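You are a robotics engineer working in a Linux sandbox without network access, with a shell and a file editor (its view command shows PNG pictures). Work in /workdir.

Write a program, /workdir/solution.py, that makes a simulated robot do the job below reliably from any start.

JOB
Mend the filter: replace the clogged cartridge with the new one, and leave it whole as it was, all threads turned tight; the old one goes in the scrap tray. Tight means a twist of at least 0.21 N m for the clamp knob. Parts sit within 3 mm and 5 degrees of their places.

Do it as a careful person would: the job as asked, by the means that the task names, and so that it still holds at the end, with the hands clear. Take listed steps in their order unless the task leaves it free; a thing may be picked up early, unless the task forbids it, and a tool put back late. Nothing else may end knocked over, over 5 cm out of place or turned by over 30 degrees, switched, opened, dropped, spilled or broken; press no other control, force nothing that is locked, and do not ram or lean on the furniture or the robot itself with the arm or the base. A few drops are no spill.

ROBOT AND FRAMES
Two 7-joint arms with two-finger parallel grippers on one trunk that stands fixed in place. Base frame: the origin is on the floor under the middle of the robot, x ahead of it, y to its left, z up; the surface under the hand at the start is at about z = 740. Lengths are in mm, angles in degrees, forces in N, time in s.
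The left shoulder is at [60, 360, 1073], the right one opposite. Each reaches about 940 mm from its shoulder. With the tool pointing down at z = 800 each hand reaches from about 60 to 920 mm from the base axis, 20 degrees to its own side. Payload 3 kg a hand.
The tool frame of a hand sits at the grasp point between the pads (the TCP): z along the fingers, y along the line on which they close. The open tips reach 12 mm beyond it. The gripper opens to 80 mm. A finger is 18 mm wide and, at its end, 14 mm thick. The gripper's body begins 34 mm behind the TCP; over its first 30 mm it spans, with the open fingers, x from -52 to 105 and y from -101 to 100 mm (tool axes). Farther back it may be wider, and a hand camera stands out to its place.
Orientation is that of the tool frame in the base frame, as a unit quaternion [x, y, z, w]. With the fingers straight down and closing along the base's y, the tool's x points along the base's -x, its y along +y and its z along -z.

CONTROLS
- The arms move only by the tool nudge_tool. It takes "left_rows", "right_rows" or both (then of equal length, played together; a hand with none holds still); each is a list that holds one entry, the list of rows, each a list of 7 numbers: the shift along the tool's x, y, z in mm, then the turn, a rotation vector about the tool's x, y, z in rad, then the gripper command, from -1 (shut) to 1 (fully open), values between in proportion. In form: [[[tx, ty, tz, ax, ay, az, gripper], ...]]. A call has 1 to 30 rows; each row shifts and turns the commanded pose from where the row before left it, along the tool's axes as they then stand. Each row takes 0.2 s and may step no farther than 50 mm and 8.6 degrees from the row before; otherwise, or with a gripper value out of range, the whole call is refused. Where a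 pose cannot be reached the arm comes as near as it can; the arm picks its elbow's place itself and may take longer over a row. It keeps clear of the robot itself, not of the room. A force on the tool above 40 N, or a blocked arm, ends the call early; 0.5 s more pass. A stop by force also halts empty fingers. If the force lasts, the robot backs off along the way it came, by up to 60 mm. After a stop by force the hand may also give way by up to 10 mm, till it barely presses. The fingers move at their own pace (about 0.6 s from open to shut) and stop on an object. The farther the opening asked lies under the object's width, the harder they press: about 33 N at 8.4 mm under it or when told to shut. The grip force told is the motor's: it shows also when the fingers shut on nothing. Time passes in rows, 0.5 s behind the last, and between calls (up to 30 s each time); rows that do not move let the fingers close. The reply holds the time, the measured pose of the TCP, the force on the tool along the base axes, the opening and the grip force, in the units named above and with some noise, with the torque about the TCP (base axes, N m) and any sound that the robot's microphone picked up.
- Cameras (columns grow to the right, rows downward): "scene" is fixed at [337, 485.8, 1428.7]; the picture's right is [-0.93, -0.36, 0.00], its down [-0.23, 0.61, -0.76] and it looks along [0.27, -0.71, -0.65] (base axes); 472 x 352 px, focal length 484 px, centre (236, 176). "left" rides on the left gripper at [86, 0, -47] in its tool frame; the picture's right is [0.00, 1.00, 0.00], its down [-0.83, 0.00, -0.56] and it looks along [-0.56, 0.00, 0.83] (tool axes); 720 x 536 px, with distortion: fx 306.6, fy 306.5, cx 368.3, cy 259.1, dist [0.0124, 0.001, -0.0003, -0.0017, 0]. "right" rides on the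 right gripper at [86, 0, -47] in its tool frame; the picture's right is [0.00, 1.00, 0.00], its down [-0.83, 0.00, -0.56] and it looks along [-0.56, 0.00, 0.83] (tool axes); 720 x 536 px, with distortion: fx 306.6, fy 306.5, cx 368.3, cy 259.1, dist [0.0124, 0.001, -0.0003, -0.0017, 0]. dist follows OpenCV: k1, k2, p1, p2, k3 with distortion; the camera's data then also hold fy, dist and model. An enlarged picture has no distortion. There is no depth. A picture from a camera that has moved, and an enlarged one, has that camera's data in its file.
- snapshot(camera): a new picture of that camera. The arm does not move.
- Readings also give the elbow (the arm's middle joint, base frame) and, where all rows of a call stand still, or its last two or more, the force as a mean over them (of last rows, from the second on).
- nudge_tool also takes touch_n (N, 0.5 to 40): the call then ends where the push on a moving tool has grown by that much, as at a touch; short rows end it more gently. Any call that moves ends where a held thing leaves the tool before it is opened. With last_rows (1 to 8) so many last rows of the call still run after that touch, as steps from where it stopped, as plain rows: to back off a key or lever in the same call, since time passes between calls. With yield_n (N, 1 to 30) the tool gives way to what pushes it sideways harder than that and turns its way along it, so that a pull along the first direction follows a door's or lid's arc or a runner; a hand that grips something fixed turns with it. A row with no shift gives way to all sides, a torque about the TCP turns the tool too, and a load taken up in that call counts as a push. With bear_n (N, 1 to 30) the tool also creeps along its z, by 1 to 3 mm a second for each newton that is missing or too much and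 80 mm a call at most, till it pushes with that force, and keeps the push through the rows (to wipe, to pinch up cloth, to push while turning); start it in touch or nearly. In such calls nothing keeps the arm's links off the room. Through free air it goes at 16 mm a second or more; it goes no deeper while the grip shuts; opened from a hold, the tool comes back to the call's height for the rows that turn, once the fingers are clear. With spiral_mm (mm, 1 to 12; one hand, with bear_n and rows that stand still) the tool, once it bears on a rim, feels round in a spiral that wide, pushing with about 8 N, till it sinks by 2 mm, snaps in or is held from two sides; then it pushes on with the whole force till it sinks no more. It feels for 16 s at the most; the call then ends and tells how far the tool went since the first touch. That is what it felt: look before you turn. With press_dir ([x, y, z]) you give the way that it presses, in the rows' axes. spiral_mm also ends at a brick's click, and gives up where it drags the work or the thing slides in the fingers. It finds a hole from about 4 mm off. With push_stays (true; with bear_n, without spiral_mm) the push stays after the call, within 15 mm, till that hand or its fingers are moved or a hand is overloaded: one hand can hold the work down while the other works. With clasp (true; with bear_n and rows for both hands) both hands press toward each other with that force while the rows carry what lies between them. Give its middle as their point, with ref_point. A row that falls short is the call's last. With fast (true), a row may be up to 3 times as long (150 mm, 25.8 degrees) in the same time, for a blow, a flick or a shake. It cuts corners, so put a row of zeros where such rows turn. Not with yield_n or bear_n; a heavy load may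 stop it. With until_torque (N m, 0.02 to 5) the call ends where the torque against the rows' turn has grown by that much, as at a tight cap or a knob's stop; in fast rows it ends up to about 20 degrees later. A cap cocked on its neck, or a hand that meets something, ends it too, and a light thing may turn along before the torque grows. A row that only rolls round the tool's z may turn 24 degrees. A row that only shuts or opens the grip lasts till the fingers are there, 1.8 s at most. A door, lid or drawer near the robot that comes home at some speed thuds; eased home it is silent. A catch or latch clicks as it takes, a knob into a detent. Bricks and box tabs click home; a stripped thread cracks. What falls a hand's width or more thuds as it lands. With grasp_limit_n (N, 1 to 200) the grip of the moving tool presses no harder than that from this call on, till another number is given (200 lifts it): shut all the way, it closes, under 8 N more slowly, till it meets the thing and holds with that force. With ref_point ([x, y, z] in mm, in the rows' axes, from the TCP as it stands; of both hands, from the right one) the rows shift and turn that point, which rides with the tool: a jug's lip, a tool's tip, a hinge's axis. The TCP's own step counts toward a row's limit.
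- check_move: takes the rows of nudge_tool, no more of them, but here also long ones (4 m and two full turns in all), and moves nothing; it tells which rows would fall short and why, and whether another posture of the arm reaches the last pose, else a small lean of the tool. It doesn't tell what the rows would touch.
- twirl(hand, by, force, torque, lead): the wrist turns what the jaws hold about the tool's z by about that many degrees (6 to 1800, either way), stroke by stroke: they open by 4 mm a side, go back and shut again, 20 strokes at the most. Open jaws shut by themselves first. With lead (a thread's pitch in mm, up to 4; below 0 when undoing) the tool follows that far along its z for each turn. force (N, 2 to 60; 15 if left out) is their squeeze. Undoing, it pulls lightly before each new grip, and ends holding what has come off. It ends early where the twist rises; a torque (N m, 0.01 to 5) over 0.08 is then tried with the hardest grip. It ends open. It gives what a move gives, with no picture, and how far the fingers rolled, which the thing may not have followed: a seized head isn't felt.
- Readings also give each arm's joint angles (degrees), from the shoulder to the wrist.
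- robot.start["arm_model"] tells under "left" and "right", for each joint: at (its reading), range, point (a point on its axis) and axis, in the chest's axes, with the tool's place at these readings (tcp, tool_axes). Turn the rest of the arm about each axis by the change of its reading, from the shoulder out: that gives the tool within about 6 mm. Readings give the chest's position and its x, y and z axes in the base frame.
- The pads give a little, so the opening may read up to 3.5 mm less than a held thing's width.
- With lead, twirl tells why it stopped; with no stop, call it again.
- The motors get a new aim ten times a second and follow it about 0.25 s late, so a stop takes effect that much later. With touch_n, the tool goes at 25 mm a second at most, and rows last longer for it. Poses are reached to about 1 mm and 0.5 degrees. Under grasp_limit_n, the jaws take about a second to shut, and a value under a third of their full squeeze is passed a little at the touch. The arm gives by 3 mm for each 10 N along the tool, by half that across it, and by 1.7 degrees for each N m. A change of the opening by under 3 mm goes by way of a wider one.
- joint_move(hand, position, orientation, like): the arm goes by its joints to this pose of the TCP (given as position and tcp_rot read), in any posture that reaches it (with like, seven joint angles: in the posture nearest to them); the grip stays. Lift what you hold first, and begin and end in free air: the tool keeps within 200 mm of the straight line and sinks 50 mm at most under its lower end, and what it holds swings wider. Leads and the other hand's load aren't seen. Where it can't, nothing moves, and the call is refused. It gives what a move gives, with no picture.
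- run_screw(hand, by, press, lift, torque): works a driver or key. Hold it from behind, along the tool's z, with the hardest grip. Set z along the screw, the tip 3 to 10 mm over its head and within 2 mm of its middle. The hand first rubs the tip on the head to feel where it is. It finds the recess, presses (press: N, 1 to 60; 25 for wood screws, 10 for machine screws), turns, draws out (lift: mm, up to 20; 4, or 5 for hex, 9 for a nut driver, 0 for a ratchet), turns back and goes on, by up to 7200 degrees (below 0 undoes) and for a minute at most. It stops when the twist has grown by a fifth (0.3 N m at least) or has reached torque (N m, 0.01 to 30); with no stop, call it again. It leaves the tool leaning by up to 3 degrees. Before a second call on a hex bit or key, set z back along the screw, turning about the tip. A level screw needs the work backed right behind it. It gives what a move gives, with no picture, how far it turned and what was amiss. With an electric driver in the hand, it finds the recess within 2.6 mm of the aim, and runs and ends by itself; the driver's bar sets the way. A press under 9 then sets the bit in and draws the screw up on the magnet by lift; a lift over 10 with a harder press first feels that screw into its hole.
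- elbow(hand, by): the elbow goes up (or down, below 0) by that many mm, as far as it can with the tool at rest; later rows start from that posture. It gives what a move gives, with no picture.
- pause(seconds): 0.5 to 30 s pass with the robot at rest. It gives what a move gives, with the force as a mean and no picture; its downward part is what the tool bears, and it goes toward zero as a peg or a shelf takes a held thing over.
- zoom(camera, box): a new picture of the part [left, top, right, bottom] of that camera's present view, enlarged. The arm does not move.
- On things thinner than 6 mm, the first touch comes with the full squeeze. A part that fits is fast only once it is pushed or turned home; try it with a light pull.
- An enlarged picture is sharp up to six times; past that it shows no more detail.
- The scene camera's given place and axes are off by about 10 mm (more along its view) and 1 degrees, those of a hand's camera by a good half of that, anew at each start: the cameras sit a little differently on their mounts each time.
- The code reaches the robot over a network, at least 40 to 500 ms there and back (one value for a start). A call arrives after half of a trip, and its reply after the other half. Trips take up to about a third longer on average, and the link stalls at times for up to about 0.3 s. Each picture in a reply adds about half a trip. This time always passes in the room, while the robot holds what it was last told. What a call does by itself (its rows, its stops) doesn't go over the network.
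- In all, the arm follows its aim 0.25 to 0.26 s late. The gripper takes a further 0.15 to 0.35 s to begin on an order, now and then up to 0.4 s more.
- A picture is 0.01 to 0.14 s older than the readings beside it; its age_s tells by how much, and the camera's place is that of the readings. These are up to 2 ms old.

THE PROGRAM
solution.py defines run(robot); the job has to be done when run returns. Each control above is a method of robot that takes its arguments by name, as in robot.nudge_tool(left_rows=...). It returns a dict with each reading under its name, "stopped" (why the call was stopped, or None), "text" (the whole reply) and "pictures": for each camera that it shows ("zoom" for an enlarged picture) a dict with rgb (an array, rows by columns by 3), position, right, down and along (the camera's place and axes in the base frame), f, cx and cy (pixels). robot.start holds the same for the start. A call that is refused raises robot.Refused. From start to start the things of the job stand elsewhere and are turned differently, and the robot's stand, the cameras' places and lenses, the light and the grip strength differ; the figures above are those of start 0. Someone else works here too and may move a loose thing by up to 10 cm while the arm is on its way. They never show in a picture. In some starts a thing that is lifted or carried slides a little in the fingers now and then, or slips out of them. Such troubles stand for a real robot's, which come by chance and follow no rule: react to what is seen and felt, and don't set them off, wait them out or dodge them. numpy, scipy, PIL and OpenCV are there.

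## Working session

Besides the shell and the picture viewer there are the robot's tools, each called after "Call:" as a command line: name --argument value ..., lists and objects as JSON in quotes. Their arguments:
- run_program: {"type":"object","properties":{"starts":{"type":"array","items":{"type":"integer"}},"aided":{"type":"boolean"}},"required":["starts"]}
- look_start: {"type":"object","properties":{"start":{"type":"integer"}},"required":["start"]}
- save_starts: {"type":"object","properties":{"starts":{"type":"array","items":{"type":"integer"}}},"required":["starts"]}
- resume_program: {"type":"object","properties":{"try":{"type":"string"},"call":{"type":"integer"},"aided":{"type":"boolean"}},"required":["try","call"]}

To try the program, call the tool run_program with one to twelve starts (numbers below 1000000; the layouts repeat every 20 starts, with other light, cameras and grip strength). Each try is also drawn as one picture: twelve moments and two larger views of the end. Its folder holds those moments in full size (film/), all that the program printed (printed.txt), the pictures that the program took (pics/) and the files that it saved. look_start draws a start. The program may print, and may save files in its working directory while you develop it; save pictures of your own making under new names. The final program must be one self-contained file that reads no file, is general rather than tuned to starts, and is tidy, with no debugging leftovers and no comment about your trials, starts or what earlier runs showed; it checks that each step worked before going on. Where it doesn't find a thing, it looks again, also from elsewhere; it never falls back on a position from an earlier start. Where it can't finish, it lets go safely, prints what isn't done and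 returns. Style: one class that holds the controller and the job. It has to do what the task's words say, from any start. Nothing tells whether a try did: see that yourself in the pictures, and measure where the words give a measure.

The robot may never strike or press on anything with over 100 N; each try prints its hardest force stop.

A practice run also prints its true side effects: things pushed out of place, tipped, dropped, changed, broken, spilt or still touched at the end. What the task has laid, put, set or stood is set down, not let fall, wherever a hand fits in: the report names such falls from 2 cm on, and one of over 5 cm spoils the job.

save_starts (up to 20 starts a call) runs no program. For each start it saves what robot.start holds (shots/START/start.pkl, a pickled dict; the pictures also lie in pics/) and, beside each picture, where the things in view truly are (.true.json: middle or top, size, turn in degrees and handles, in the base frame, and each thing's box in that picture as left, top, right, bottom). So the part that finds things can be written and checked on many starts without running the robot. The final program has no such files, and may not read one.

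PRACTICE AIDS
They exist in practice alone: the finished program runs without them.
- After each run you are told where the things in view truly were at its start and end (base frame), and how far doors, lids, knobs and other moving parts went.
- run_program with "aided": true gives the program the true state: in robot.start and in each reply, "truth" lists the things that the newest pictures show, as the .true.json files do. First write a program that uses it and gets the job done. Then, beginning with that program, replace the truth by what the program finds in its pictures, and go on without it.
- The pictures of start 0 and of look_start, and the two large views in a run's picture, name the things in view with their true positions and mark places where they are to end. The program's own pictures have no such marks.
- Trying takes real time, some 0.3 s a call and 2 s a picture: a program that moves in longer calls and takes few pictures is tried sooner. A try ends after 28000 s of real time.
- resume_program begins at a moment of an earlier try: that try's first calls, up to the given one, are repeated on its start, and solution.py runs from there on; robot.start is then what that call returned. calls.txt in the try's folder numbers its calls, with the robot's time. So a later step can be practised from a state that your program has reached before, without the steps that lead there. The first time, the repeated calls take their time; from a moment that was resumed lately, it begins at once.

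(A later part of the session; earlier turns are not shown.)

```bash
cd /workdir; sed -n 420,900p dev/final.py
```

```text
                pixels = np.array([[key.pt] for key in keys])
                flat = cv2.undistortPoints(pixels, shot["lens"], shot["dist"])[:, 0]
                features[index] = (self.unit(np.c_[flat, np.ones(len(flat))]),
                                   np.sqrt(marks / marks.sum(1, keepdims=True)))
        pairs, rays = [], []
        for i, j in itertools.combinations(features, 2):
            likeness = features[i][1] @ features[j][1].T
            match = likeness.argmax(1)
            second, best = np.partition(likeness, -2, axis=1)[:, -2:].T
            sure = (likeness.argmax(0)[match] == np.arange(len(match))) & (1 - best < 0.7 * (1 - second))
            pairs += [(i, j)] * sure.sum()
            rays += list(np.stack([features[i][0][sure], features[j][0][match[sure]]], axis=1))
        if len(pairs) < 200:
            raise RuntimeError("the pictures show too little to calibrate the cameras")
        pairs, rays = np.array(pairs), np.array(rays)
        camera = [list(SIDE).index(shot["hand"]) for shot in shots]
        eyes, axes = (np.array([shot[key] for shot in shots]) for key in ("eye", "axes"))

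        def misses(mountings):
            """By how many pixels the rays miss each other, and whether at a likely distance."""
            each = mountings.reshape(2, 6)[camera]
            eye = eyes + np.einsum("nij,nj->ni", axes, each[:, :3])
            a, b = np.einsum("nkij,nkj->kni", (axes @ self.turn(each[:, 3:]))[pairs], rays)
            line, normal = eye[pairs[:, 1]] - eye[pairs[:, 0]], np.cross(a, b)
            across = np.array([np.cross(line, a), np.cross(line, b)])
            depth = (across * normal).sum(2) / ((normal ** 2).sum(1) + 1e-12)
            miss = (line * normal).sum(1) / np.sqrt((across ** 2).sum((0, 2)) + 1e-12)
            return miss * shots[0]["lens"][0, 0], ((depth > 120) & (depth < 1200)).all(0)

        mountings = np.zeros(12)
        for gate in (12, 4, 1.5, 1):
            miss, likely = misses(mountings)
            used = likely & (np.abs(miss) < gate)
            if used.sum() < 150:
                raise RuntimeError("the pictures don't agree")
            mountings = least_squares(lambda x, used=used: misses(x)[0][used], mountings,
                                      loss="cauchy", f_scale=gate / 4).x
        self.mounting = dict(zip(SIDE, mountings.reshape(2, 6)))

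    # ------------------------------------------------------------------ outlines

    def outline(self, name, foot, axes, eye):
        """Points along a part's rims and flanks as seen from the eye, with their tangents."""
        x, y, _ = (eye - foot) @ axes
        points, tangents = [], []
        for radius, height, *lobes in PARTS[name]["rims"]:
            bearings = np.linspace(0, 360, max(16, int(radius * np.pi)), endpoint=False)
            radii = radius + sum(lobes) * np.cos(np.radians(6 * bearings))
            rim = radii[:, None] * self.level(bearings) + height * UP
            points.append(rim)
            tangents.append(self.unit(np.roll(rim, -1, 0) - np.roll(rim, 1, 0)))
        for radius, low, high in PARTS[name]["solids"][:1 if name == "knob" else None]:
            if np.hypot(x, y) > radius:
                heights = np.arange(low + 1, high, 2)[:, None]
                for side in (-1, 1):
                    bearing = np.arctan2(y, x) + side * np.arccos(radius / np.hypot(x, y))
                    points.append(radius * self.level(np.degrees(bearing)) + heights * UP)
                    tangents.append(np.tile(UP, (len(heights), 1)))
        return foot + np.vstack(points) @ axes.T, np.vstack(tangents) @ axes.T

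    @staticmethod
    def hidden(points, eye, things):
        behind = np.zeros(len(points), bool)
        for name, (foot, axes) in things.items():
            start, ray = (points - foot) @ axes, (eye - points) @ axes + 1e-9
            nearest = -(start * ray)[:, :2].sum(1) / (ray[:, :2] ** 2).sum(1)
            for radius, low, high in PARTS[name]["solids"]:
                faces = (np.array([[low + 0.3], [high - 0.3]]) - start[:, 2]) / ray[:, 2]
                enter, leave = np.sort(np.clip(faces, 0, 1), axis=0)
                passing = start + np.clip(nearest, enter, leave)[:, None] * ray
                behind |= (leave > enter) & (np.hypot(*passing[:, :2].T) < radius - 0.3)
        return behind

    def edges(self, view, group, moves, pivot, reach):
        """Across each visible outline point: the pixels that each move shifts it by, and the
        picture's contrast at each pixel within reach."""
        points, tangents = map(np.vstack, zip(*[self.outline(name, *pose, view["eye"])
                                                for name, pose in group.items()]))
        pixels = self.project(view, points)
        shown = np.isfinite(self.sample(view["rgb"], pixels)[:, 0])
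        shown &= ~self.hidden(points, view["eye"], {**self.things, **group})
        points, tangents, pixels = points[shown], tangents[shown], pixels[shown]
        along = self.unit(self.project(view, points + 0.1 * tangents) - pixels)
        across = along[:, ::-1] * [1, -1]
        shifts = moves[:, None, :3] + np.cross(np.radians(moves[:, None, 3:]), points - pivot)
        slopes = ((self.project(view, points + shifts / 100) - pixels) * across).sum(2).T * 100
        lines = pixels[:, None] + np.arange(-reach - 1, reach + 2)[:, None] * across[:, None]
        lines = np.mean([self.sample(view["rgb"], lines + k * along[:, None])
                         for k in range(-2, 3)], axis=0)
        light = np.nansum(lines, axis=(1, 2)) / (np.isfinite(lines).sum((1, 2)) + 1) + 10
        contrast = np.linalg.norm(lines[:, 2:] - lines[:, :-2], axis=2) / light[:, None]
        return slopes, np.nan_to_num(contrast)

    @staticmethod
    def moves(shift=(0, 0, 0), turn=(0, 0, 0), axes=np.eye(3)):
        """The ways in which a fit may shift and turn a thing, each as far as it may go."""
        both = np.diag([*shift, *turn]) @ np.kron(np.eye(2), axes.T)
        return both[both.any(axis=1)]

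    def fit(self, views, group, moves):
        """Move a group of parts till their outlines lie on edges: first the best of a grid of
        moves, then least squares. Give the group and the share of its outline that is borne out."""
        foot, axes = next(iter(group.values()))
        pivot, amounts = foot + 20 * axes[:, 2], np.zeros(len(moves))

        def moved():
            shift, turn = (amounts @ moves)[:3], self.turn((amounts @ moves)[3:])
            return {name: (pivot + shift + turn @ (foot - pivot), turn @ axes)
                    for name, (foot, axes) in group.items()}

        def measure(reach):
            slopes, contrast = map(np.vstack, zip(*[
                self.edges(view, moved(), moves, pivot + (amounts @ moves)[:3], reach)
                for view in views]))
            peaks = contrast == ndimage.maximum_filter1d(contrast, 3, axis=1)
            return slopes, contrast, peaks * contrast / (contrast + 0.12)

        count = {1: 41, 2: 31, 3: 15, 6: 5}.get(len(moves), 7)
        grid = np.array(list(itertools.product(np.linspace(-1, 1, count), repeat=len(moves))))
        slopes = measure(1)[0]
        for span in (1.0, 0.3):
            if len(slopes) < 30:
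                return group, 0.0
            size = span * np.percentile(np.linalg.norm(slopes, axis=1), 80)
            reach, slack = int(min(1.3 * size + 4, 120)), max(1.5, 2 * size / count)
            slopes, _, peaks = measure(reach)
            near = np.arange(-int(slack), int(slack) + 1)[None] / slack
            field = np.maximum(ndimage.grey_dilation(peaks, structure=-0.7 * near ** 2), 0)
            field = np.pad(field - field.mean(1, keepdims=True), ((0, 0), (1, 1)))
            some = np.arange(0, len(slopes), len(slopes) // 700 + 1)
            offsets = np.rint(span * grid @ slopes[some].T).astype(int)
            score = field[some, np.clip(offsets + reach + 1, 0, 2 * reach + 2)].sum(1)
            score -= 0.02 * len(some) * ((amounts + span * grid) ** 2).sum(1)
            amounts = amounts + span * grid[score.argmax()]
        for slack in (1.5, 0.8, 0.6):
            slopes, contrast, peaks = measure(4)
            if len(slopes) < 30:
                return group, 0.0
            each = np.arange(len(slopes))
            best = (peaks[:, 1:-1] / (1 + np.arange(-3, 4) ** 2 / 4)).argmax(1) + 1
            before, top, after = (contrast[each, best + k] for k in (-1, 0, 1))
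            bend = np.minimum(before - 2 * top + after, -1e-6)
            offsets = best - 4 + np.clip((before - after) / (2 * bend), -0.5, 0.5)
            change = np.zeros(len(moves))
            for _ in range(5):
                weights = peaks[each, best] ** 2 / (1 + ((offsets - slopes @ change) / slack) ** 2)
                change = np.linalg.solve((slopes.T * weights) @ slopes + 4 * np.eye(len(moves)),
                                         (slopes.T * weights) @ offsets - 4 * amounts)
            amounts = amounts + change
        borne_out = (np.abs(offsets - slopes @ change) < 1.2) & (peaks[each, best] > 0.4)
        return moved(), borne_out.mean()

    def insides(self, name, foot, axes):
        """Points within a part."""
        points = [0.75 * radius * self.level(bearing) + (low + share * (high - low)) * UP
                  for radius, low, high in PARTS[name]["solids"][:3]
                  for share in (0.2, 0.8) for bearing in np.arange(0, 360, 45) + 40 * share]
        return foot + np.array(points) @ axes.T

    def match(self, views, group, moves, strict=False):
        """Fit a group and check its colours. Give the group, and its merit or 0 if it isn't there."""
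        if list(group) == ["knob"]:
            foot, axes = group["knob"]
            moves = np.vstack([moves, self.moves(turn=(0, 0, 12), axes=axes)])
            fits = [self.fit(views, {"knob": (foot, axes @ self.turn(spin * UP))}, moves)
                    for spin in (0, 20, 40)]
            group, share = max(fits, key=lambda fit: fit[1])
        else:
            group, share = self.fit(views, group, moves)
        coloured = self.coloured(views, group, strict)
        if strict:
            there = share > (0.55 if "base" in group else 0.68) and coloured > 0.75
        else:
            there = share > (0.42 if coloured > 0.55 else 0.7)
        return group, share * (0.5 + coloured) * there

    def coloured(self, views, group, whole):
        """The share of a group that has its colours; of what shows, or of most of the whole."""
        hits = shown = probes = 0
        for (name, pose), view in itertools.product(group.items(), views):
            points, others = self.insides(name, *pose), {**self.things, **group}
            del others[name]
            points = points[~self.hidden(points, view["eye"], others)]
            more = self.votes([view], points, PARTS[name]["colours"])
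            hits, shown, probes = hits + more[0].sum(), shown + more[1].sum(), probes + len(points)
        return hits / max(shown, 8, 0.75 * whole * probes / len(views))

    # ------------------------------------------------------------------ finding things

    def floor(self, point):
        """The height on which a thing stands at this point."""
        inside = self.tray and np.abs((point - self.tray[0]) @ self.tray[1])[:2].max() < TRAY_HALF
        return TABLE + (TRAY_FLOOR if inside else 0)

    def blobs(self, views, group):
        """Where a group that is given at x = y = 0 would have its colours: (score, group) each."""
        names = ["hood"] if "hood" in group else group
        inside = np.vstack([self.insides(name, *group[name]) for name in names])
        colours = {colour for name in names for colour in PARTS[name]["colours"]}
        radius = max(self.apart(self.insides(name, *group[name]), UP).max() for name in group)
        around = (1.3 * radius + 15) * self.level(np.arange(0, 360, 30)) + TABLE * UP
        if self.room is None:
            open_cells = self.bench > -70
        else:
            last_seen = self.things[next(iter(group))][0]
            open_cells = (self.bench > 5) & (self.apart(GRID, last_seen) < 400)
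        for name, (foot, _) in self.things.items():
            if name not in group and name not in self.astray and foot[2] < TABLE + 50:
                open_cells &= self.apart(GRID, foot) > 25
        score = np.zeros(open_cells.shape)
        for points, hues, weight in ((inside, colours, 1.0), (around, ["bench", "red"], 0.5)):
            hits, shown = self.votes(views, GRID[open_cells][:, None] + points, hues)
            score[open_cells] += weight * hits.sum(1) / (shown.sum(1) + len(points) / 2)
        score = ndimage.gaussian_filter(score, 0.7)
        peaks = (score == ndimage.maximum_filter(score, 7)) & (score > 0.45)
        return [(value, {name: (foot + cell + (self.floor(cell) - TABLE) * UP, axes)
                         for name, (foot, axes) in group.items()})
                for value, cell in zip(score[peaks], GRID[peaks])]

    def group(self, name):
        """A part, or the whole filter if the part is on it."""
        names = ["base", *self.stack] if name == "base" or name in self.stack else [name]
        return {each: self.things[each] for each in names}

    def note(self, name, fits):
        """Keep the best of these fits. Tell whether it shows the part at all."""
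        group, merit = max(fits, key=lambda fit: fit[1], default=(None, 0))
        if merit:
            self.things.update(group)
            self.astray.discard(name)
        return merit > 0

    def detect(self, name, views):
        """Search the views for a part that stands, or for the filter. Tell whether it shows."""
        group = self.group(name)
        shift = TABLE * UP - next(iter(group.values()))[0]
        blobs = self.blobs(views, {each: (foot + shift, np.eye(3))
                                   for each, (foot, _) in group.items()})
        return self.note(name, [self.match(views, group, self.moves((14, 14, 0)), strict=True)
                                for _, group in sorted(blobs, key=lambda blob: -blob[0])[:6]])

    def resting_places(self, name, views, tilt):
        """Where a part that rests at this tilt would have its colours: (score, group) each."""
        on_hood = np.r_[self.things["base"][0][:2], PARTS["knob"]["seat"]]
        for bearing in range(0, 360, 30) if tilt % 180 else [0]:
            axes = self.turn(tilt * self.level(bearing))
            foot = (TABLE + self.extent(name, axes)) * UP - self.middle(name, 0, axes) * [1, 1, 0]
            yield from self.blobs(views, {name: (foot, axes)})
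            # The knob is small enough to stay on the hood, beside the rod.
            for side in range(0, 360, 60) if name == "knob" else ():
                group = {name: (foot + on_hood + 20 * self.level(side), axes)}
                yield 1.3 * self.coloured(views, group, True), group

    def possible(self, name, foot, axes):
        """Tell whether a part can be there: neither sunk in the bench nor in the base."""
        middle = self.middle(name, foot, axes)
        return (foot[2] - self.extent(name, axes) > TABLE - 4
                and (middle[2] > TABLE + 50 or not self.on_filter(middle)))

    def detect_fallen(self, name, views):
        """Search the views for a part that may stand, lie, lean or hang on the rod."""
        hanging = [{name: (self.things["base"][0] + height * UP, np.eye(3))}
                   for height in np.arange(PARTS[name]["seat"], 160, 12)]
        kinds = [[self.fit(views, group, self.moves((14, 14, 7), (14, 14, 0)))
                  for group in hanging if self.coloured(views, group, True) > 0.5]]
        for tilt in (0, *PARTS[name]["lies"]):
            blobs = sorted(self.resting_places(name, views, tilt), key=lambda blob: -blob[0])
            kinds.append([self.fit(views, group, self.moves((12, 12, 0), (0, 0, 20)))
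                          for _, group in blobs[:20 if tilt % 180 else 5]])
        fits = []
        for guesses in kinds:
            for group, _ in sorted(guesses, key=lambda guess: -guess[1])[:3]:
                leaning, merit = self.match(
                    views, group, self.moves((4, 4, 4), (12, 12, 0), group[name][1]), True)
                # A part is only taken to lean on something if that fits clearly better.
                fits += [self.match(views, group, self.moves((4, 4, 0)), True), (leaning, 0.85 * merit)]
        if not self.note(name, [fit for fit in fits if self.possible(name, *fit[0][name])]):
            return False
        if name == "hood" and self.hood_reversed(views):
            self.things[name] = self.reverse(name, *self.things[name])
        return True

    def hood_reversed(self, views):
        """The hood has the same outline either way round. Tell whether its slots show at its foot."""
        (foot, axes), ((radius, _, length),) = self.things["hood"], PARTS["hood"]["solids"]
        outward = self.level(np.arange(0, 360, 4)) @ axes.T
        rings = foot + radius * outward + np.array([[[SLOTS]], [[length - SLOTS]]]) * axes[:, 2]
        stripes = np.zeros(2)
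        for view in views:
            light = np.log(self.sample(view["rgb"], self.project(view, rings)).sum(2) + 20)
            change = np.abs(2 * light - np.roll(light, 3, axis=1) - np.roll(light, -3, axis=1))
            shown = np.isfinite(change) & ((self.unit(view["eye"] - rings) * outward).sum(2) > 0.5)
            shown &= [~self.hidden(ring, view["eye"], self.things) for ring in rings]
            stripes += change[:, shown.all(0)].sum(1)
        return stripes[1] > 1.15 * stripes[0]

    def locate(self, name, views):
        """Find a part in the views, where it was or else round there. Tell whether it shows."""
        standing = self.upright(self.things[name][1])
        moves = self.moves((10, 10, 0), (0, 0, 0 if standing else 15))
        return (self.note(name, [self.match(views, self.group(name), moves)])
                or standing and self.detect(name, views))

    def locate_tray(self, views):
        hits, shown = self.votes(views, GRID + (TABLE + TRAY_RIM - 4) * UP, ["red"])
        red = ndimage.binary_closing((hits > shown / 2) & (self.bench > -90), iterations=2)
        labels, count = ndimage.label(ndimage.binary_opening(red))
        for label in range(1, count + 1):
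            middle, sides, turn = cv2.minAreaRect(np.float32(GRID[labels == label][:, :2]))
            if np.abs(np.array(sides) + CELL - 2 * TRAY_HALF).max() < 22:
                self.tray = np.r_[middle, TABLE], self.turn(turn * UP)
                return True
        return False

    def lookouts(self, hand):
        self.work_with(hand)
        for lookout in LOOKOUTS:
            self.go_high(hand, lookout)
            yield self.snap(hand)

    def search(self, name):
        """Look over the bench with one hand, and if need be with the other, for a thing."""
        for hand in (self.hand, self.other(self.hand)):
            views = [self.develop(shot) for shot in self.lookouts(hand)]
            for some in (views, views[:2], views[2:4], views[3:]):
                if (self.locate_tray(some) if name == "tray" else
                        self.detect(name, some) if name == "base" else
                        self.detect_fallen(name, some)):
                    return
        raise RuntimeError(f"the {name} is nowhere to be seen")

    def sight(self, name, hand):
        """Look at a part or the filter, and tell how far it is from where it was thought to be."""
        foot = self.things[name][0]
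        if not self.locate(name, [self.look(hand)]):
            self.astray.add("base" if name in self.stack else name)
            raise RuntimeError(f"the {name} isn't where it was")
        return self.apart(self.things[name][0], foot)

    def on_rod(self, name, height):
        """Look whether a part sits on the filter at this height, and note it in the stack if so."""
        view = self.look(self.hand)
        stack, self.stack = self.stack, [each for each in self.stack if each != name]
        self.things[name] = self.things["base"][0] + height * UP, np.eye(3)
        self.locate("base", [view])
        place = self.things["base"][0] + height * UP
        group, merit = self.match([view], {name: (place, np.eye(3))}, self.moves((3, 3, 4)))
        there = merit > 0 and np.abs(group[name][0] - place).max() < 2.5
        if there:
            self.things[name] = np.r_[group[name][0][:2], place[2]], group[name][1]
            self.astray.discard(name)
        self.stack = [*self.stack, name] if there else stack
        return there

    def measure_load(self, view):
        """Measure where the held part sits in the fingers, in which it may have slid."""
        name, foot, axes = self.held
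        point, tool = self.pose(self.hand)
        group = {name: (point + tool @ foot, tool @ axes)}
        group, _ = self.fit([view], group, self.moves((0, 0, 28)))
        group, merit = self.match([view], group, self.moves((4, 3, 5), axes=tool))
        if not merit:
            raise RuntimeError(f"the {name} doesn't sit in the fingers as it should")
        self.things.update(group)
        self.held = name, tool.T @ (group[name][0] - point), tool.T @ group[name][1]

    def survey(self):
        """Calibrate the cameras, find the filter, the cartridge and the tray, and map the bench."""
        shots = [shot for hand in SIDE for shot in self.lookouts(hand)]
        self.calibrate(shots)
        views = [self.develop(shot) for shot in shots]
        self.map_bench(views)
        self.stack, self.things = ["old", "plate", "hood", "knob"], {}
        for names in (["base", *self.stack], ["new"]):
            self.things.update({name: (PARTS[name]["seat"] * UP, np.eye(3)) for name in names})
            subsets = (views, views[5:], views[:5], *([view] for view in views))
            if not any(self.detect(names[0], some) for some in subsets):
                raise RuntimeError(f"the {names[0]} is nowhere to be seen")
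        if not self.locate_tray(views):
            self.search("tray")
        self.map_room()

    # ------------------------------------------------------------------ room to move

    @staticmethod
    def distances(cells):
        """Distance to the edge of a region, negative outside it."""
        return CELL * (ndimage.distance_transform_edt(cells) - ndimage.distance_transform_edt(~cells))

    @staticmethod
    def on_map(distances, points):
        index = np.rint((points[..., :2] - GRID[0, 0, :2]) / CELL).astype(int)
        index = np.clip(index, 0, np.array(distances.shape) - 1)
        return distances[index[..., 0], index[..., 1]]

    def map_bench(self, views):
        """Learn the bench's colour in each camera, and map where the bench lies bare."""
        top = GRID + TABLE * UP
        ahead = top[(np.abs(GRID[..., 0] - 570) < 90) & (np.abs(GRID[..., 1]) < 300)]
        for hand in SIDE:
            tones = np.vstack([self.sample(view["tone"], self.project(view, ahead))
                               for view in views if view["hand"] == hand])
            tones = tones[np.isfinite(tones[:, 0])]
            tone = np.median(tones, axis=0)
            for _ in range(5):
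                unlike = np.linalg.norm((tones - tone) * [0.2, 1, 1], axis=1)
                tone = tones[unlike <= max(0.12, unlike.min())].mean(0)
            self.bench_tone[hand] = tone
        hits, shown = self.votes(views, top, ["bench"])
        bare = ndimage.binary_closing((hits >= 2) & (hits > 0.3 * shown), iterations=2)
        labels, _ = ndimage.label(ndimage.binary_opening(bare, iterations=3))
        self.bench = self.distances(labels == np.bincount(labels.ravel(), labels.ravel() > 0).argmax())

    def map_room(self):
        """Add to the bench the places of the job's things, and the open air before it."""
        bare = (self.bench > 0) | (np.abs((GRID - self.tray[0]) @ self.tray[1])[..., :2].max(2) < 80)
        for name in ("base", "new"):
            bare |= self.apart(GRID, self.things[name][0]) < PARTS[name]["solids"][0][0] + 15
        bare = ndimage.binary_closing(bare, iterations=2)
        hull = np.zeros(bare.shape, np.uint8)
        cv2.fillConvexPoly(hull, cv2.convexHull(cv2.findNonZero(np.uint8(bare))), 1)
        front = hull.argmax(0)
        near = hull.any(0) & (front < np.median(front[hull.any(0)]) + 12)
        before = near & (np.arange(len(hull))[:, None] < front + 5)
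        # Narrow bays are only things with the bench's colour on them.
        self.room = self.distances(self.distances(self.distances(bare | before) > 35) > -35)
        self.bench = self.distances(bare & (self.room > 0))

    def body(self, opening):
        """Balls (x, y, z, radius) in the tool's frame that stand for the hand and the wrist."""
        balls = [(x, side * (opening / 2 + out), z, 0) for x in (-9, 9) for side in (-1, 1)
                 for out, z in ((0, 12), (14, 12), (22, -10), (40, -34))]
        for box in ([(-22, 22), (-101, 101), (-34, -34)], [(-32, 32), (-101, 101), (-112, -64)],
                    [(-53, -53), (-45, 45), (-89, -51)], [(73, 109), (-14, 14), (-80, -54)]):
            sides = [np.linspace(low, high, int((high - low) / 17 + 1.9)) for low, high in box]
            balls += [(*corner, 0) for corner in itertools.product(*sides)]
        return np.array(balls + [(0, 0, -125, 45), (0, 0, -165, 48), (0, 0, -WRIST, 55)])

    def forearm(self, hand, pose):
        """More such balls for the forearm, which rises to the elbow and bulges to one side."""
        axes = self.frame(*pose[3:])
        middle = (WRIST * axes[:, 2] - self.from_shoulder(hand, pose)) / 2
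        elbow = (middle + np.sqrt(max(LIMB ** 2 - middle @ middle, 0)) * UP) @ axes
        crank = self.unit(elbow * [1, 1, 0])
        along, aside = self.unit(elbow - CRANK * crank), np.cross(UP, crank)
        return [(*(CRANK * crank - WRIST * UP + back * along + out * aside), radius)
                for back, out, radius in ((0, 0, 62), (0, 80, 55), (100, 40, 75))]

    def clearance(self, body, pose, ignore=()):
        """The least distance from a body at this pose to the things on and about the bench."""
        points = pose[:3] + body[:, :3] @ self.frame(*pose[3:]).T
        square = np.abs((points - self.tray[0]) @ self.tray[1])[:, :2].max(1)
        gaps = [(np.abs(square - TRAY_HALF + 8) - 9, points[:, 2] - TABLE - TRAY_RIM)]
        for name, (foot, axes) in self.things.items():
            if name not in ignore and not (self.held and name == self.held[0]):
                x, y, z = ((points - foot) @ axes).T
                gaps += [(np.hypot(x, y) - radius, np.maximum(low - z, z - high))
                         for radius, low, high in PARTS[name]["solids"]]
        gaps = np.array(gaps)
        known = np.linalg.norm(np.maximum(gaps, 0), axis=1) + np.minimum(gaps.max(1), 0)
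        # Tall foreign things stand back from the edges of their feet and their tables.
        foreign = self.on_map(self.room, points) + np.clip((points[:, 2] - TABLE) / 3, 0, 60)
        foreign = np.maximum(foreign, points[:, 2] - HIGH + 20)
        return (np.minimum(known.min(0), foreign) - body[:, 3]).min()

    def room_at(self, hand, body, pose, ignore=()):
        """The clearance on the way down to a pose; less if the arm may not get there."""
        axes = self.frame(*pose[3:])
        wrist = self.from_shoulder(hand, pose) - WRIST * axes[:, 2] + np.array([[0], [200]]) * UP
        x, y, z = (wrist @ axes).T
        out_of_reach = (np.hypot(np.hypot(x, y) - CRANK, z).max() > ARM
                        or abs(self.wrap(pose[3] - self.middle_yaw(hand, pose))) > 150)
        swept = np.vstack([body + np.r_[up * axes[2], 0] for up in (0, 35, 70)])
        room = min(self.clearance(swept, pose, ignore), 30)
        if abs(pose[4]) > 10:
            # The arm has no sense of touch, so it gets a wider berth than the hand.
            room = min(room, 3 * self.clearance(np.array(self.forearm(hand, pose)), pose))
        return room - 15 * self.failures(hand, pose) - 100 * out_of_reach

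    def best_yaw(self, point, name, stances=UPRIGHT):
        """The yaw with most room for a grip on the part at this point, and that room."""
```

```bash
cd /workdir; sed -n 900,1419p dev/final.py
```

```text
        """The yaw with most room for a grip on the part at this point, and that room."""
        body, ignore = self.body(PARTS[name]["width"] + 18), [name]
        if self.on_filter(point):
            ignore += ["base", *self.stack]
        rooms = []
        for yaw in self.middle_yaw(self.hand, point) + np.arange(-135, 136, 15):
            needed, *wished = [self.room_at(self.hand, body, np.r_[point, yaw + more, tilt], ignore)
                               for more, tilt in stances]
            rooms.append((yaw, min([needed, *np.maximum(wished, 4)])))
        return max(rooms, key=lambda room: room[1] - 0.03 * abs(room[0]))

    def free_spot(self, hands, stances=UPRIGHT, keep_off=()):
        """A roomy place for the held part, near the filter and in reach of these hands."""
        (name, foot, _), cells = self.held, GRID[::3, ::3].reshape(-1, 3)
        room = np.minimum(self.on_map(self.bench, cells),
                          np.abs((cells - self.tray[0]) @ self.tray[1])[:, :2].max(1) - TRAY_HALF)
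        discs = [(place + height * axes[:, 2], radius)
                 for each, (place, axes) in self.things.items() if each != name
                 for radius, *heights in PARTS[each]["solids"] for height in heights]
        for middle, radius in (*discs, *keep_off):
            room = np.minimum(room, self.apart(cells, middle) - radius)
        foot = self.frame(0, stances[0][1]) @ foot
        room -= np.hypot(max(solid[0] for solid in PARTS[name]["solids"]), self.apart(foot, UP))
        distance = self.apart(cells, self.things["base"][0])
        merit = np.minimum(room, 60) - 0.12 * distance - 0.3 * np.maximum(distance - 240, 0)
        usable = (room > 15) & np.all([self.reaches(hand, cells + [15, 0, 0])
                                       for hand in hands], axis=0)
        if not usable.any():
            raise RuntimeError(f"there is no room to put the {name} down")
        order = np.argsort(-merit[usable])[:90:3]
        spots = cells[usable][order] + TABLE * UP
        gaps = [self.best_yaw(spot + max(20, -foot[2]) * UP, name, stances)[1] for spot in spots]
        return spots[np.argmax(merit[usable][order] + 2 * np.minimum(gaps, 25))]

    # ------------------------------------------------------------------ moving parts

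    def on_filter(self, point):
        return self.apart(point, self.things["base"][0]) < 28

    def approach(self, name, goal):
        """Bring a hand over a part that stands, if possible one that also reaches the goal.
        Tell whether there is room to grip it from above."""
        for _ in range(5):
            foot, axes = self.things[name]
            hand = max(SIDE, key=lambda hand: (
                self.reaches(hand, foot), goal is None or self.reaches(hand, goal),
                hand == self.hand))
            self.work_with(hand)
            self.opening[hand] = min(80, PARTS[name]["width"] + 18)
            point = foot + PARTS[name]["grip"] * axes[:, 2]
            yaw, room = self.best_yaw(point, name)
            if room < 1 and not self.on_filter(foot):
                return False
            self.travel(point, yaw)
            if self.sight(name, hand) < 12:
                return True
        raise RuntimeError(f"the {name} doesn't stand still")

    def caught(self, point):
        """Pull lightly on the gripped part, and go back to the point. Tell whether it is fast."""
        caught = self.move(self.hand, self.over(self.hand, point[2] + 4), 1, touch_n=3)
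        self.move(self.hand, point, 2)
        return caught

    def hold(self, name):
        """Note that the part is in the fingers."""
        (point, tool), (foot, axes) = self.pose(self.hand), self.things[name]
        self.held = name, tool.T @ (foot - point), tool.T @ axes
        self.stack = [each for each in self.stack if each != name]
        self.astray.add(name)

    def take(self, name, goal=None):
        """Pick a part up from above."""
        for _ in range(6):
            if self.upright(self.things[name][1]) and self.approach(name, goal):
                break
            self.rescue(name)
        else:
            raise RuntimeError(f"the {name} can't be stood up in the open")
        hand, part, (foot, axes) = self.hand, PARTS[name], self.things[name]
        point = foot + part["grip"] * axes[:, 2]
        self.move(hand, np.r_[point[:2], self.aim[hand][0][2]])
        self.feel(hand, point)
        fit = self.match([self.look(hand)], {name: (foot, axes)}, self.moves((5, 5, 0)))
        if not self.note(name, [fit]):
            self.astray.add(name)
            raise RuntimeError(f"the {name} isn't between the fingers")
        self.settle(hand, self.things[name][0] + part["grip"] * axes[:, 2], 0.7)
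        self.grip(hand, name)
        if name == "knob" and self.on_filter(foot) and self.caught(self.aim[hand][0]):
            self.stack += [] if name in self.stack else [name]
            raise RuntimeError("the knob has caught on its thread")
        self.hold(name)
        self.move(hand, self.over(hand, self.aim[hand][0][2] + 12), 2)
        self.move(hand, self.over(hand, CLEAR + part["grip"]), 12)
        self.look(hand)

    def raising(self, axis, was):
        """For a part whose z is this axis in the tool's frame, and rose by was where it lay:
        the tilt at which to set it down, and whether that raises it (if head down, by half)."""
        rises = np.array([self.frame(0, tilt)[2] @ axis for tilt in TILTS])
        if rises.max() > (0.95 if was > -0.3 else was + 0.65):
            return TILTS[rises.argmax()], True
        return TILTS[np.argmin(np.abs(rises - was) + np.abs(TILTS) / 1000)], False

    def holds(self, name, foot, axes):
        """Where the fingers can close on a part: point, yaw, width, and whether it is a sure hold.
        The others, by a very end or across a corner, only serve to get it out of a tight place."""
        part, lying = PARTS[name], abs(axes[2, 2]) < 0.85
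        length, middle = part["solids"][-1][2], self.middle(name, foot, axes)
        for aside in range(0, 360, 15):
            yaw = self.bearing(axes[:, 2]) + aside
            if aside % 180 == 0 or not lying:
                for height, width in part["holds"]:
                    yield foot + height * axes[:, 2], yaw, width, True
                for height in (0, length) if lying and length > 50 else ():
                    yield foot + height * axes[:, 2], yaw, part["width"], False
            else:
                across = self.level(yaw + 90)
                ahead, behind = (self.extent(name, axes, way) for way in (across, -across))
                shift = (foot - middle) @ across + (ahead - behind) / 2
                if ahead + behind < 66:
                    yield middle + shift * across, yaw, ahead + behind, False

    def grips(self, name):
        """Ways to grip a part however it lies: merit, hand, pose, width, opening, the part's pose."""
        ends = [self.things[name]]
        if name in ("old", "new") and not self.upright(self.things[name][1]):
            # A cartridge is the same at both ends.
            ends.append(self.reverse(name, *self.things[name]))
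        for (foot, axes), tilt, hand, play in itertools.product(
                ends, (TILTS[0], -25, 0, TILTS[-1]), SIDE, (16, 9)):
            for point, yaw, width, sure in self.holds(name, foot, axes):
                higher = max(self.floor(point) + 18 - point[2], 0)
                if higher < 14:
                    pose, opening = np.r_[point + higher * UP, yaw, tilt], min(80, width + play)
                    room = self.room_at(hand, self.body(opening), pose)
                    down, raised = self.raising(axes[:, 2] @ self.frame(yaw, tilt), axes[2, 2])
                    merit = min(room, 7) - abs(tilt + 10) / 50 - higher / 4 - 1.5 * (not sure)
                    merit += (raised and sure and room > 3) * (6 + abs(down - tilt) / 40)
                    merit -= np.linalg.norm(self.from_shoulder(hand, point)) / 500
                    yield merit, hand, pose, width, opening, (foot, axes)

    def rescue(self, name):
        """Do one move toward having a part stand in the open that lies, or stands in a tight place."""
        merit, hand, pose, width, opening, self.things[name] = max(
            self.grips(name), key=lambda grip: grip[0])
        neighbours = [each for each, (foot, axes) in self.things.items()
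                      if each != name and self.upright(axes) and foot[2] < TABLE + 2
                      and not self.on_filter(foot) and self.apart(foot, pose) < 130]
        if merit < -1 and neighbours and not self.upright(self.things[name][1]):
            self.take(min(neighbours, key=lambda each: self.apart(self.things[each][0], pose)))
            self.put(self.parking([(pose, 120)]))
            return self.search(name)
        self.work_with(hand)
        self.opening[hand] = opening
        self.travel(pose, pose[3])
        if self.sight(name, hand) < 4:
            self.travel(pose, *pose[3:])
            self.feel(hand, pose)
            self.failed.append((hand, pose))
            self.grip(hand, name, (12, width + 4))
            self.failed.pop()
            self.hold(name)
            self.set_down()
            self.search(name)

    def set_down(self):
        """Set the held part down: raised, or else lying as it can be raised next time."""
        name, _, axes = self.held
        tilt, raised = self.raising(axes[:, 2], self.things[name][1][2, 2])
        stances = [(0, tilt)]
        if not raised:
            stances.append((self.bearing(self.frame(0, tilt) @ axes[:, 2]), TILTS[0]))
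        self.lower(self.free_spot([self.hand], stances), stances)
        self.release()

    def load_offset(self):
        """From the foot of the held part to the TCP."""
        return -self.pose(self.hand)[1] @ self.held[1]

    def release(self):
        """Open the fingers and rise. The part is thought to stay where it is."""
        hand, (name, foot, axes), self.held = self.hand, self.held, None
        point, tool = self.pose(hand)
        self.things[name] = point + tool @ foot, tool @ axes
        self.jaws(hand, self.read(hand, "width") + 16)
        self.move(hand, self.over(hand, max(CLEAR + 12, point[2])), 12)

    def lower(self, spot, stances=UPRIGHT):
        """Carry the held part to a spot, and down till it touches."""
        hand, (name, foot, axes), tilt = self.hand, self.held, stances[0][1]
        tool = self.frame(0, tilt)
        height = spot[2] - (tool @ foot)[2] + self.extent(name, tool @ axes)
        self.travel(spot, self.best_yaw(np.r_[spot[:2], height], name, stances)[0], tilt)
        if not self.move(hand, self.over(hand, height + 7), 5, touch_n=3):
            self.move(hand, self.over(hand, height - 5), 1.5, touch_n=3)

    def put(self, spot):
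        """Set the held part down, and see that it stands."""
        name = self.held[0]
        self.lower(spot)
        self.look(self.hand)
        if abs(self.things[name][0][2] - spot[2]) > 5:
            raise RuntimeError(f"the {name} didn't get down")
        self.release()
        foot, axes = self.things[name]
        self.things[name] = np.r_[foot[:2], spot[2]], self.turn(self.bearing(axes[:, 0]) * UP)
        self.sight(name, self.hand)

    def parking(self, keep_off=()):
        """A spot for the held part, from which it can be fetched for the filter again."""
        alone = self.reaches(self.hand, self.things["base"][0])
        return self.free_spot([self.hand] if alone else SIDE, keep_off=keep_off)

    def fetch(self, name, goal):
        """Take a part for a goal, passing it over the bench if no one hand reaches both."""
        self.take(name, goal)
        if not self.reaches(self.hand, goal):
            self.put(self.free_spot(SIDE))
            self.take(name, goal)

    def rest_height(self, name):
        return PARTS[name]["seat"] + (THREAD if name == "knob" else 0)

    def over_filter(self, name):
        """Go over the filter, with a held part turned as it was at first if there is room."""
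        point = self.things["base"][0] + (CLEAR - TABLE) * UP
        yaw, room = self.best_yaw(point, name)
        if self.held:
            former = -self.bearing(self.frame(0) @ self.held[2][:, 0])
            pose, ignore = np.r_[point, former, 0], ["base", *self.stack]
            if self.room_at(self.hand, self.body(80), pose, ignore) >= room:
                yaw = former
        self.travel(point, yaw)

    def thread_on(self):
        """Lower the held part over the rod till it rests. If it catches, feel round for the hole."""
        hand, name = self.hand, self.held[0]
        for _ in range(4):
            self.over_filter(name)
            if self.sight("base", hand) < 12:
                break
        entry = self.things["base"][0] + PARTS[name]["entry"] * UP + self.load_offset()
        self.settle(hand, np.r_[entry[:2], self.pose(hand)[0][2]], 1.0)
        for _ in range(3):
            self.feel(hand, self.over(hand, entry[2]))
            if self.sight("base", hand) > 5:
                raise RuntimeError("the filter has been moved")
            foot = self.things["base"][0] + self.load_offset()
            entry, seat = foot + PARTS[name]["entry"] * UP, foot[2] + self.rest_height(name)
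            self.settle(hand, entry, 0.5)
            for radius in (1.5, 2.0, 2.5, 0):
                self.move(hand, self.over(hand, seat - 4), 1.5, touch_n=3)
                if self.pose(hand)[0][2] < seat + 2.5:
                    return
                if radius:
                    time = np.linspace(0, 1, 25)[:, None]
                    circles = radius * np.minimum(1, 3 * np.minimum(time, 1 - time))
                    steps = np.diff(circles * self.level(1080 * time[:, 0]), axis=0)
                    self.play(hand, np.pad(steps, ((0, 0), (0, 4))), bear_n=2)
        raise RuntimeError(f"the {name} doesn't go onto the rod")

    # ------------------------------------------------------------------ the thread

    def hold_poses(self, bearing):
        """The poses by which a level hand comes in at this bearing to the ring of the base."""
        ahead = self.level(bearing)
        ring = self.things["base"][0] + 54 * UP - 8 * ahead
        return [np.r_[ring - back * ahead + up * UP, bearing + 180, HOLD_TILT]
                for back, up in ((50, 270), (50, 70), (20, 20), (0, 0))]

    def plan_hold(self):
        """Choose the hand and the bearing with most room that the arms can reach, and tell
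        whether the new cartridge has to make way."""
        base, plans = self.things["base"][0], []
        body = np.vstack([self.body(80), [(CRANK, 0, -WRIST, 68)]])
        for hand, aside, moved in itertools.product(SIDE, range(25, 91, 5), ([], ["new"])):
            if self.reaches(self.other(hand), base):
                bearing = self.azimuth(hand, base) - SIDE[hand] * aside
                way = self.hold_poses(bearing)
                room = min(self.clearance(body, pose, ["base", *self.stack, *moved])
                           for pose in way[1:])
                failed = max(self.failures(hand, pose) for pose in way)
                merit = min(room, 15) - 0.05 * abs(aside - 55) - 10 * failed - 10 * len(moved)
                plans.append((merit, hand, bearing, bool(moved)))
        for _, hand, bearing, moved in sorted(plans, reverse=True):
            poses, way = [self.aimed(hand)], self.hold_poses(bearing)
            for pose in (*way, 2 * way[-1] - way[-2]):
                poses += list(self.waypoints(hand, poses[-1], pose, 100, 15))
            rows = [[*map(float, row[:6]), 1.0] for row in self.rows(hand, poses[1:])]
            if "short" not in self.call("check_move", **{hand + "_rows": [rows]})["text"]:
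                return hand, bearing, moved
        raise RuntimeError("neither hand can get at the base")

    def hold_base(self):
        """Grip the base from the side, with the other hand out of the way."""
        for hand in SIDE:
            self.rest(hand)
        helper, bearing, make_way = self.plan_hold()
        if make_way:
            self.take("new")
            self.put(self.parking([(self.things["base"][0] - back * self.level(bearing), radius)
                                   for back, radius in ((80, 110), (150, 110), (230, 70))]))
            self.rest(self.hand)
        self.hand, self.opening[helper] = self.other(helper), 80
        above, before = self.hold_poses(bearing)[:2]
        self.move(helper, above)
        self.helper = helper, [above]
        self.feel(helper, before)
        self.helper = helper, [before, above]
        if self.sight("base", helper) > 8:
            raise RuntimeError("the filter has been moved")
        near, ring = self.hold_poses(bearing)[2:]
        self.feel(helper, near)
        self.feel(helper, ring, 3)
        self.settle(helper, ring[:3], 0.6)
        self.grip(helper, "base")

    def reach_knob(self, way):
        """Put the open fingers round the knob, with the wrist wound back for a stroke that way."""
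        hand, places = self.hand, []
        yaw = self.middle_yaw(hand, self.things["knob"][0]) + way * STROKE / 2
        self.opening[hand] = 40
        self.travel(self.things["knob"][0], yaw - way * 180)
        # Seen from opposite sides, what is left of the camera's error cancels.
        for side in (yaw - way * 180, yaw):
            self.move(hand, [*self.aim[hand][0], side])
            self.sight("base", hand)
            places.append(self.things["knob"][0])
        point = np.mean(places, axis=0) + PARTS["knob"]["grip"] * UP
        self.settle(hand, np.r_[point[:2], self.pose(hand)[0][2]], 0.7)
        self.feel(hand, self.over(hand, point[2]), 3)
        self.settle(hand, point)
        self.grip(hand, "knob")

    def regrip(self, angle):
        self.play(self.hand, [[0] * 6 + [40], *self.roll(angle, 23.9, 40), [0] * 7])
        if abs(self.read(self.hand, "width") - PARTS["knob"]["width"]) > 4:
            raise RuntimeError("the fingers lost the knob")

    def leave_knob(self, height):
        """Let go of knob and base. Tell whether the knob is seen to sit at this height."""
        self.jaws(self.hand, 40)
        self.move(self.hand, self.over(self.hand, CLEAR + 20), 8)
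        there = self.on_rod("knob", height)
        self.free_base()
        return there

    def free_base(self):
        hand, way = self.helper
        worker = self.other(hand)
        try:
            self.rest(worker)
        except RuntimeError:
            # The arm that holds the base leans over the other hand.
            self.move(worker, self.aim[worker][0] + [0, 60 * SIDE[worker], 0], 10)
            self.rest(worker)
        self.jaws(hand, 80)
        for pose, step in zip(way, (10, 25)):
            self.move(hand, pose, step)
        self.helper = None
        self.rest(hand)

    # ------------------------------------------------------------------ the steps

    def unscrew(self):
        """Turn the knob off its thread and leave it resting on the rod."""
        self.hold_base()
        self.reach_knob(-1)
        top = TABLE + self.rest_height("knob") + PARTS["knob"]["grip"]
        at_top = self.things["knob"][0][2] > TABLE + PARTS["knob"]["seat"] + THREAD / 2
        for stroke in range(1, 22):
            if at_top:
                # A knob that has only just caught binds, unless it is first turned on a little.
                self.regrip(-120)
                self.play(self.hand, self.roll(120, 23.9))
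            at_top = at_top or self.aim[self.hand][0][2] >= top
            self.play(self.hand, self.roll(-STROKE, 23.9, lead=0 if at_top else PITCH))
            if (stroke % 4 == 0 or at_top) and not self.caught(self.aim[self.hand][0]):
                if self.leave_knob(self.rest_height("knob")):
                    return
                break
            self.regrip(STROKE)
        raise RuntimeError("the knob doesn't come off its thread")

    def remove(self, name):
        """Take a part off the filter and stand it on the bench."""
        if self.on_filter(self.things[name][0]) or self.things[name][0][2] > TABLE + 100:
            if name == "knob" and name in self.stack:
                self.unscrew()
            self.take(name)
            self.put(self.parking())

    def scrapped(self):
        ends = np.array([self.things["old"][0], self.reverse("old", *self.things["old"])[0]])
        return np.abs((ends - self.tray[0]) @ self.tray[1])[:, :2].max() < TRAY_HALF - 5

    def scrap(self):
        """Stand the clogged cartridge in the tray."""
        if self.scrapped():
            return
        self.fetch("old", self.tray[0])
        for _ in range(3):
            middle = self.tray[0]
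            point = middle + (TRAY_FLOOR + PARTS["old"]["grip"]) * UP
            self.travel(middle, self.best_yaw(point, "old")[0])
            if not self.locate_tray([self.look(self.hand)]):
                self.put(self.parking())
                self.search("tray")
                raise RuntimeError("the tray has been moved")
            if np.linalg.norm(self.tray[0] - middle) < 15:
                break
        self.put(self.tray[0] + TRAY_FLOOR * UP)
        if not self.scrapped():
            raise RuntimeError("the clogged cartridge isn't in the tray")

    def mount(self, name):
        """Put a part on the filter and see that it sits."""
        if name not in self.stack:
            self.fetch(name, self.things["base"][0])
            self.thread_on()
            self.release()
            if not self.on_rod(name, self.rest_height(name)):
                raise RuntimeError(f"the {name} doesn't sit on the filter")

    def tighten(self):
        """Start the knob on its thread, run it down and turn it tight."""
        self.hold_base()
        self.reach_knob(1)
        hand, caught = self.hand, False
        for _ in range(21):
            point = self.aim[hand][0]
            if caught:
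                seated = self.play(hand, self.roll(STROKE, 12, lead=PITCH), until_torque=0.12)
            else:
                seated = self.play(hand, self.roll(STROKE, 12), bear_n=5, until_torque=0.12)
                caught = seated or self.caught(point - PITCH * STROKE / 360 * UP)
            yaw = self.middle_yaw(hand, point) + STROKE / 2
            self.regrip(-60 * round((yaw - self.aimed(hand)[3] + 60) % 360 / 60 - 1))
            if seated and self.wring():
                if self.leave_knob(PARTS["knob"]["seat"]):
                    return
                self.unscrew()
                raise RuntimeError("the knob jams before it is down")
        raise RuntimeError("the knob doesn't get tight")

    def wring(self):
        """Turn the seated knob on in small steps. Tell whether it got tight."""
        turned, twists = 0, [0.0, 0.0]
        while turned < 120:
            step = 3.5 if max(twists[-2:]) > TIGHT / 2 else 8
            self.play(self.hand, self.roll(step, 3))
            turned += step
            twists.append(self.read(self.hand, "torque")[2])
            if np.mean(twists[-3:]) > TIGHT:
                return True
        self.regrip(-120)
        return False

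    # ------------------------------------------------------------------ mishaps

    def let_go(self):
        """Leave nothing in the hands, and get them clear of the work."""
        self.call("pause", seconds=1.5)
        self.aim = {hand: self.pose(hand) for hand in SIDE}
        hand = self.hand
        if self.held and self.read(hand, "width") > PARTS[self.held[0]]["width"] / 2:
            self.set_down()
        elif self.held:
            self.release()
        elif self.opening[hand] == 0:
            self.jaws(hand, 40 if self.helper else self.read(hand, "width") + 16)
        if self.aim[hand][0][2] < CLEAR + 12:
            self.move(hand, self.over(hand, CLEAR + 12), 10)
        if self.helper:
            self.failed.append((self.helper[0], self.aimed(self.helper[0])))
            self.free_base()

    def recover(self):
        """Let go, and find the things that aren't known to be in their places."""
        self.let_go()
        self.rest(self.hand)
        for name in sorted(self.astray):
            if name != "base" and self.on_filter(self.things[name][0]):
                self.over_filter(name)
                if self.on_rod(name, self.rest_height(name)):
                    continue
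            self.search(name)

    def attempt(self, step, *arguments):
        for mishaps in range(TRIES):
            try:
                if mishaps:
                    self.recover()
                return step(*arguments)
            except RuntimeError:
                if mishaps == TRIES - 1:
                    raise

    def run(self):
        steps = [("finding the things", self.survey),
                 *[(f"taking off the {name}", self.remove, name) for name in ("knob", "hood", "plate")],
                 ("scrapping the clogged cartridge", self.scrap),
                 ("fitting the new cartridge", self.mount, "new"),
                 *[(f"putting back the {name}", self.mount, name) for name in ("plate", "hood", "knob")],
                 ("tightening the knob", self.tighten)]
        for index, (_, step, *arguments) in enumerate(steps):
            try:
                self.attempt(step, *arguments)
            except RuntimeError as trouble:
                with contextlib.suppress(RuntimeError):
                    self.let_go()
                print(f"Gave up: {trouble}. Not done: {', '.join(left[0] for left in steps[index:])}.")
                return
        print("The filter is mended.")


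def run(robot):
    FilterMender(robot).run()
```

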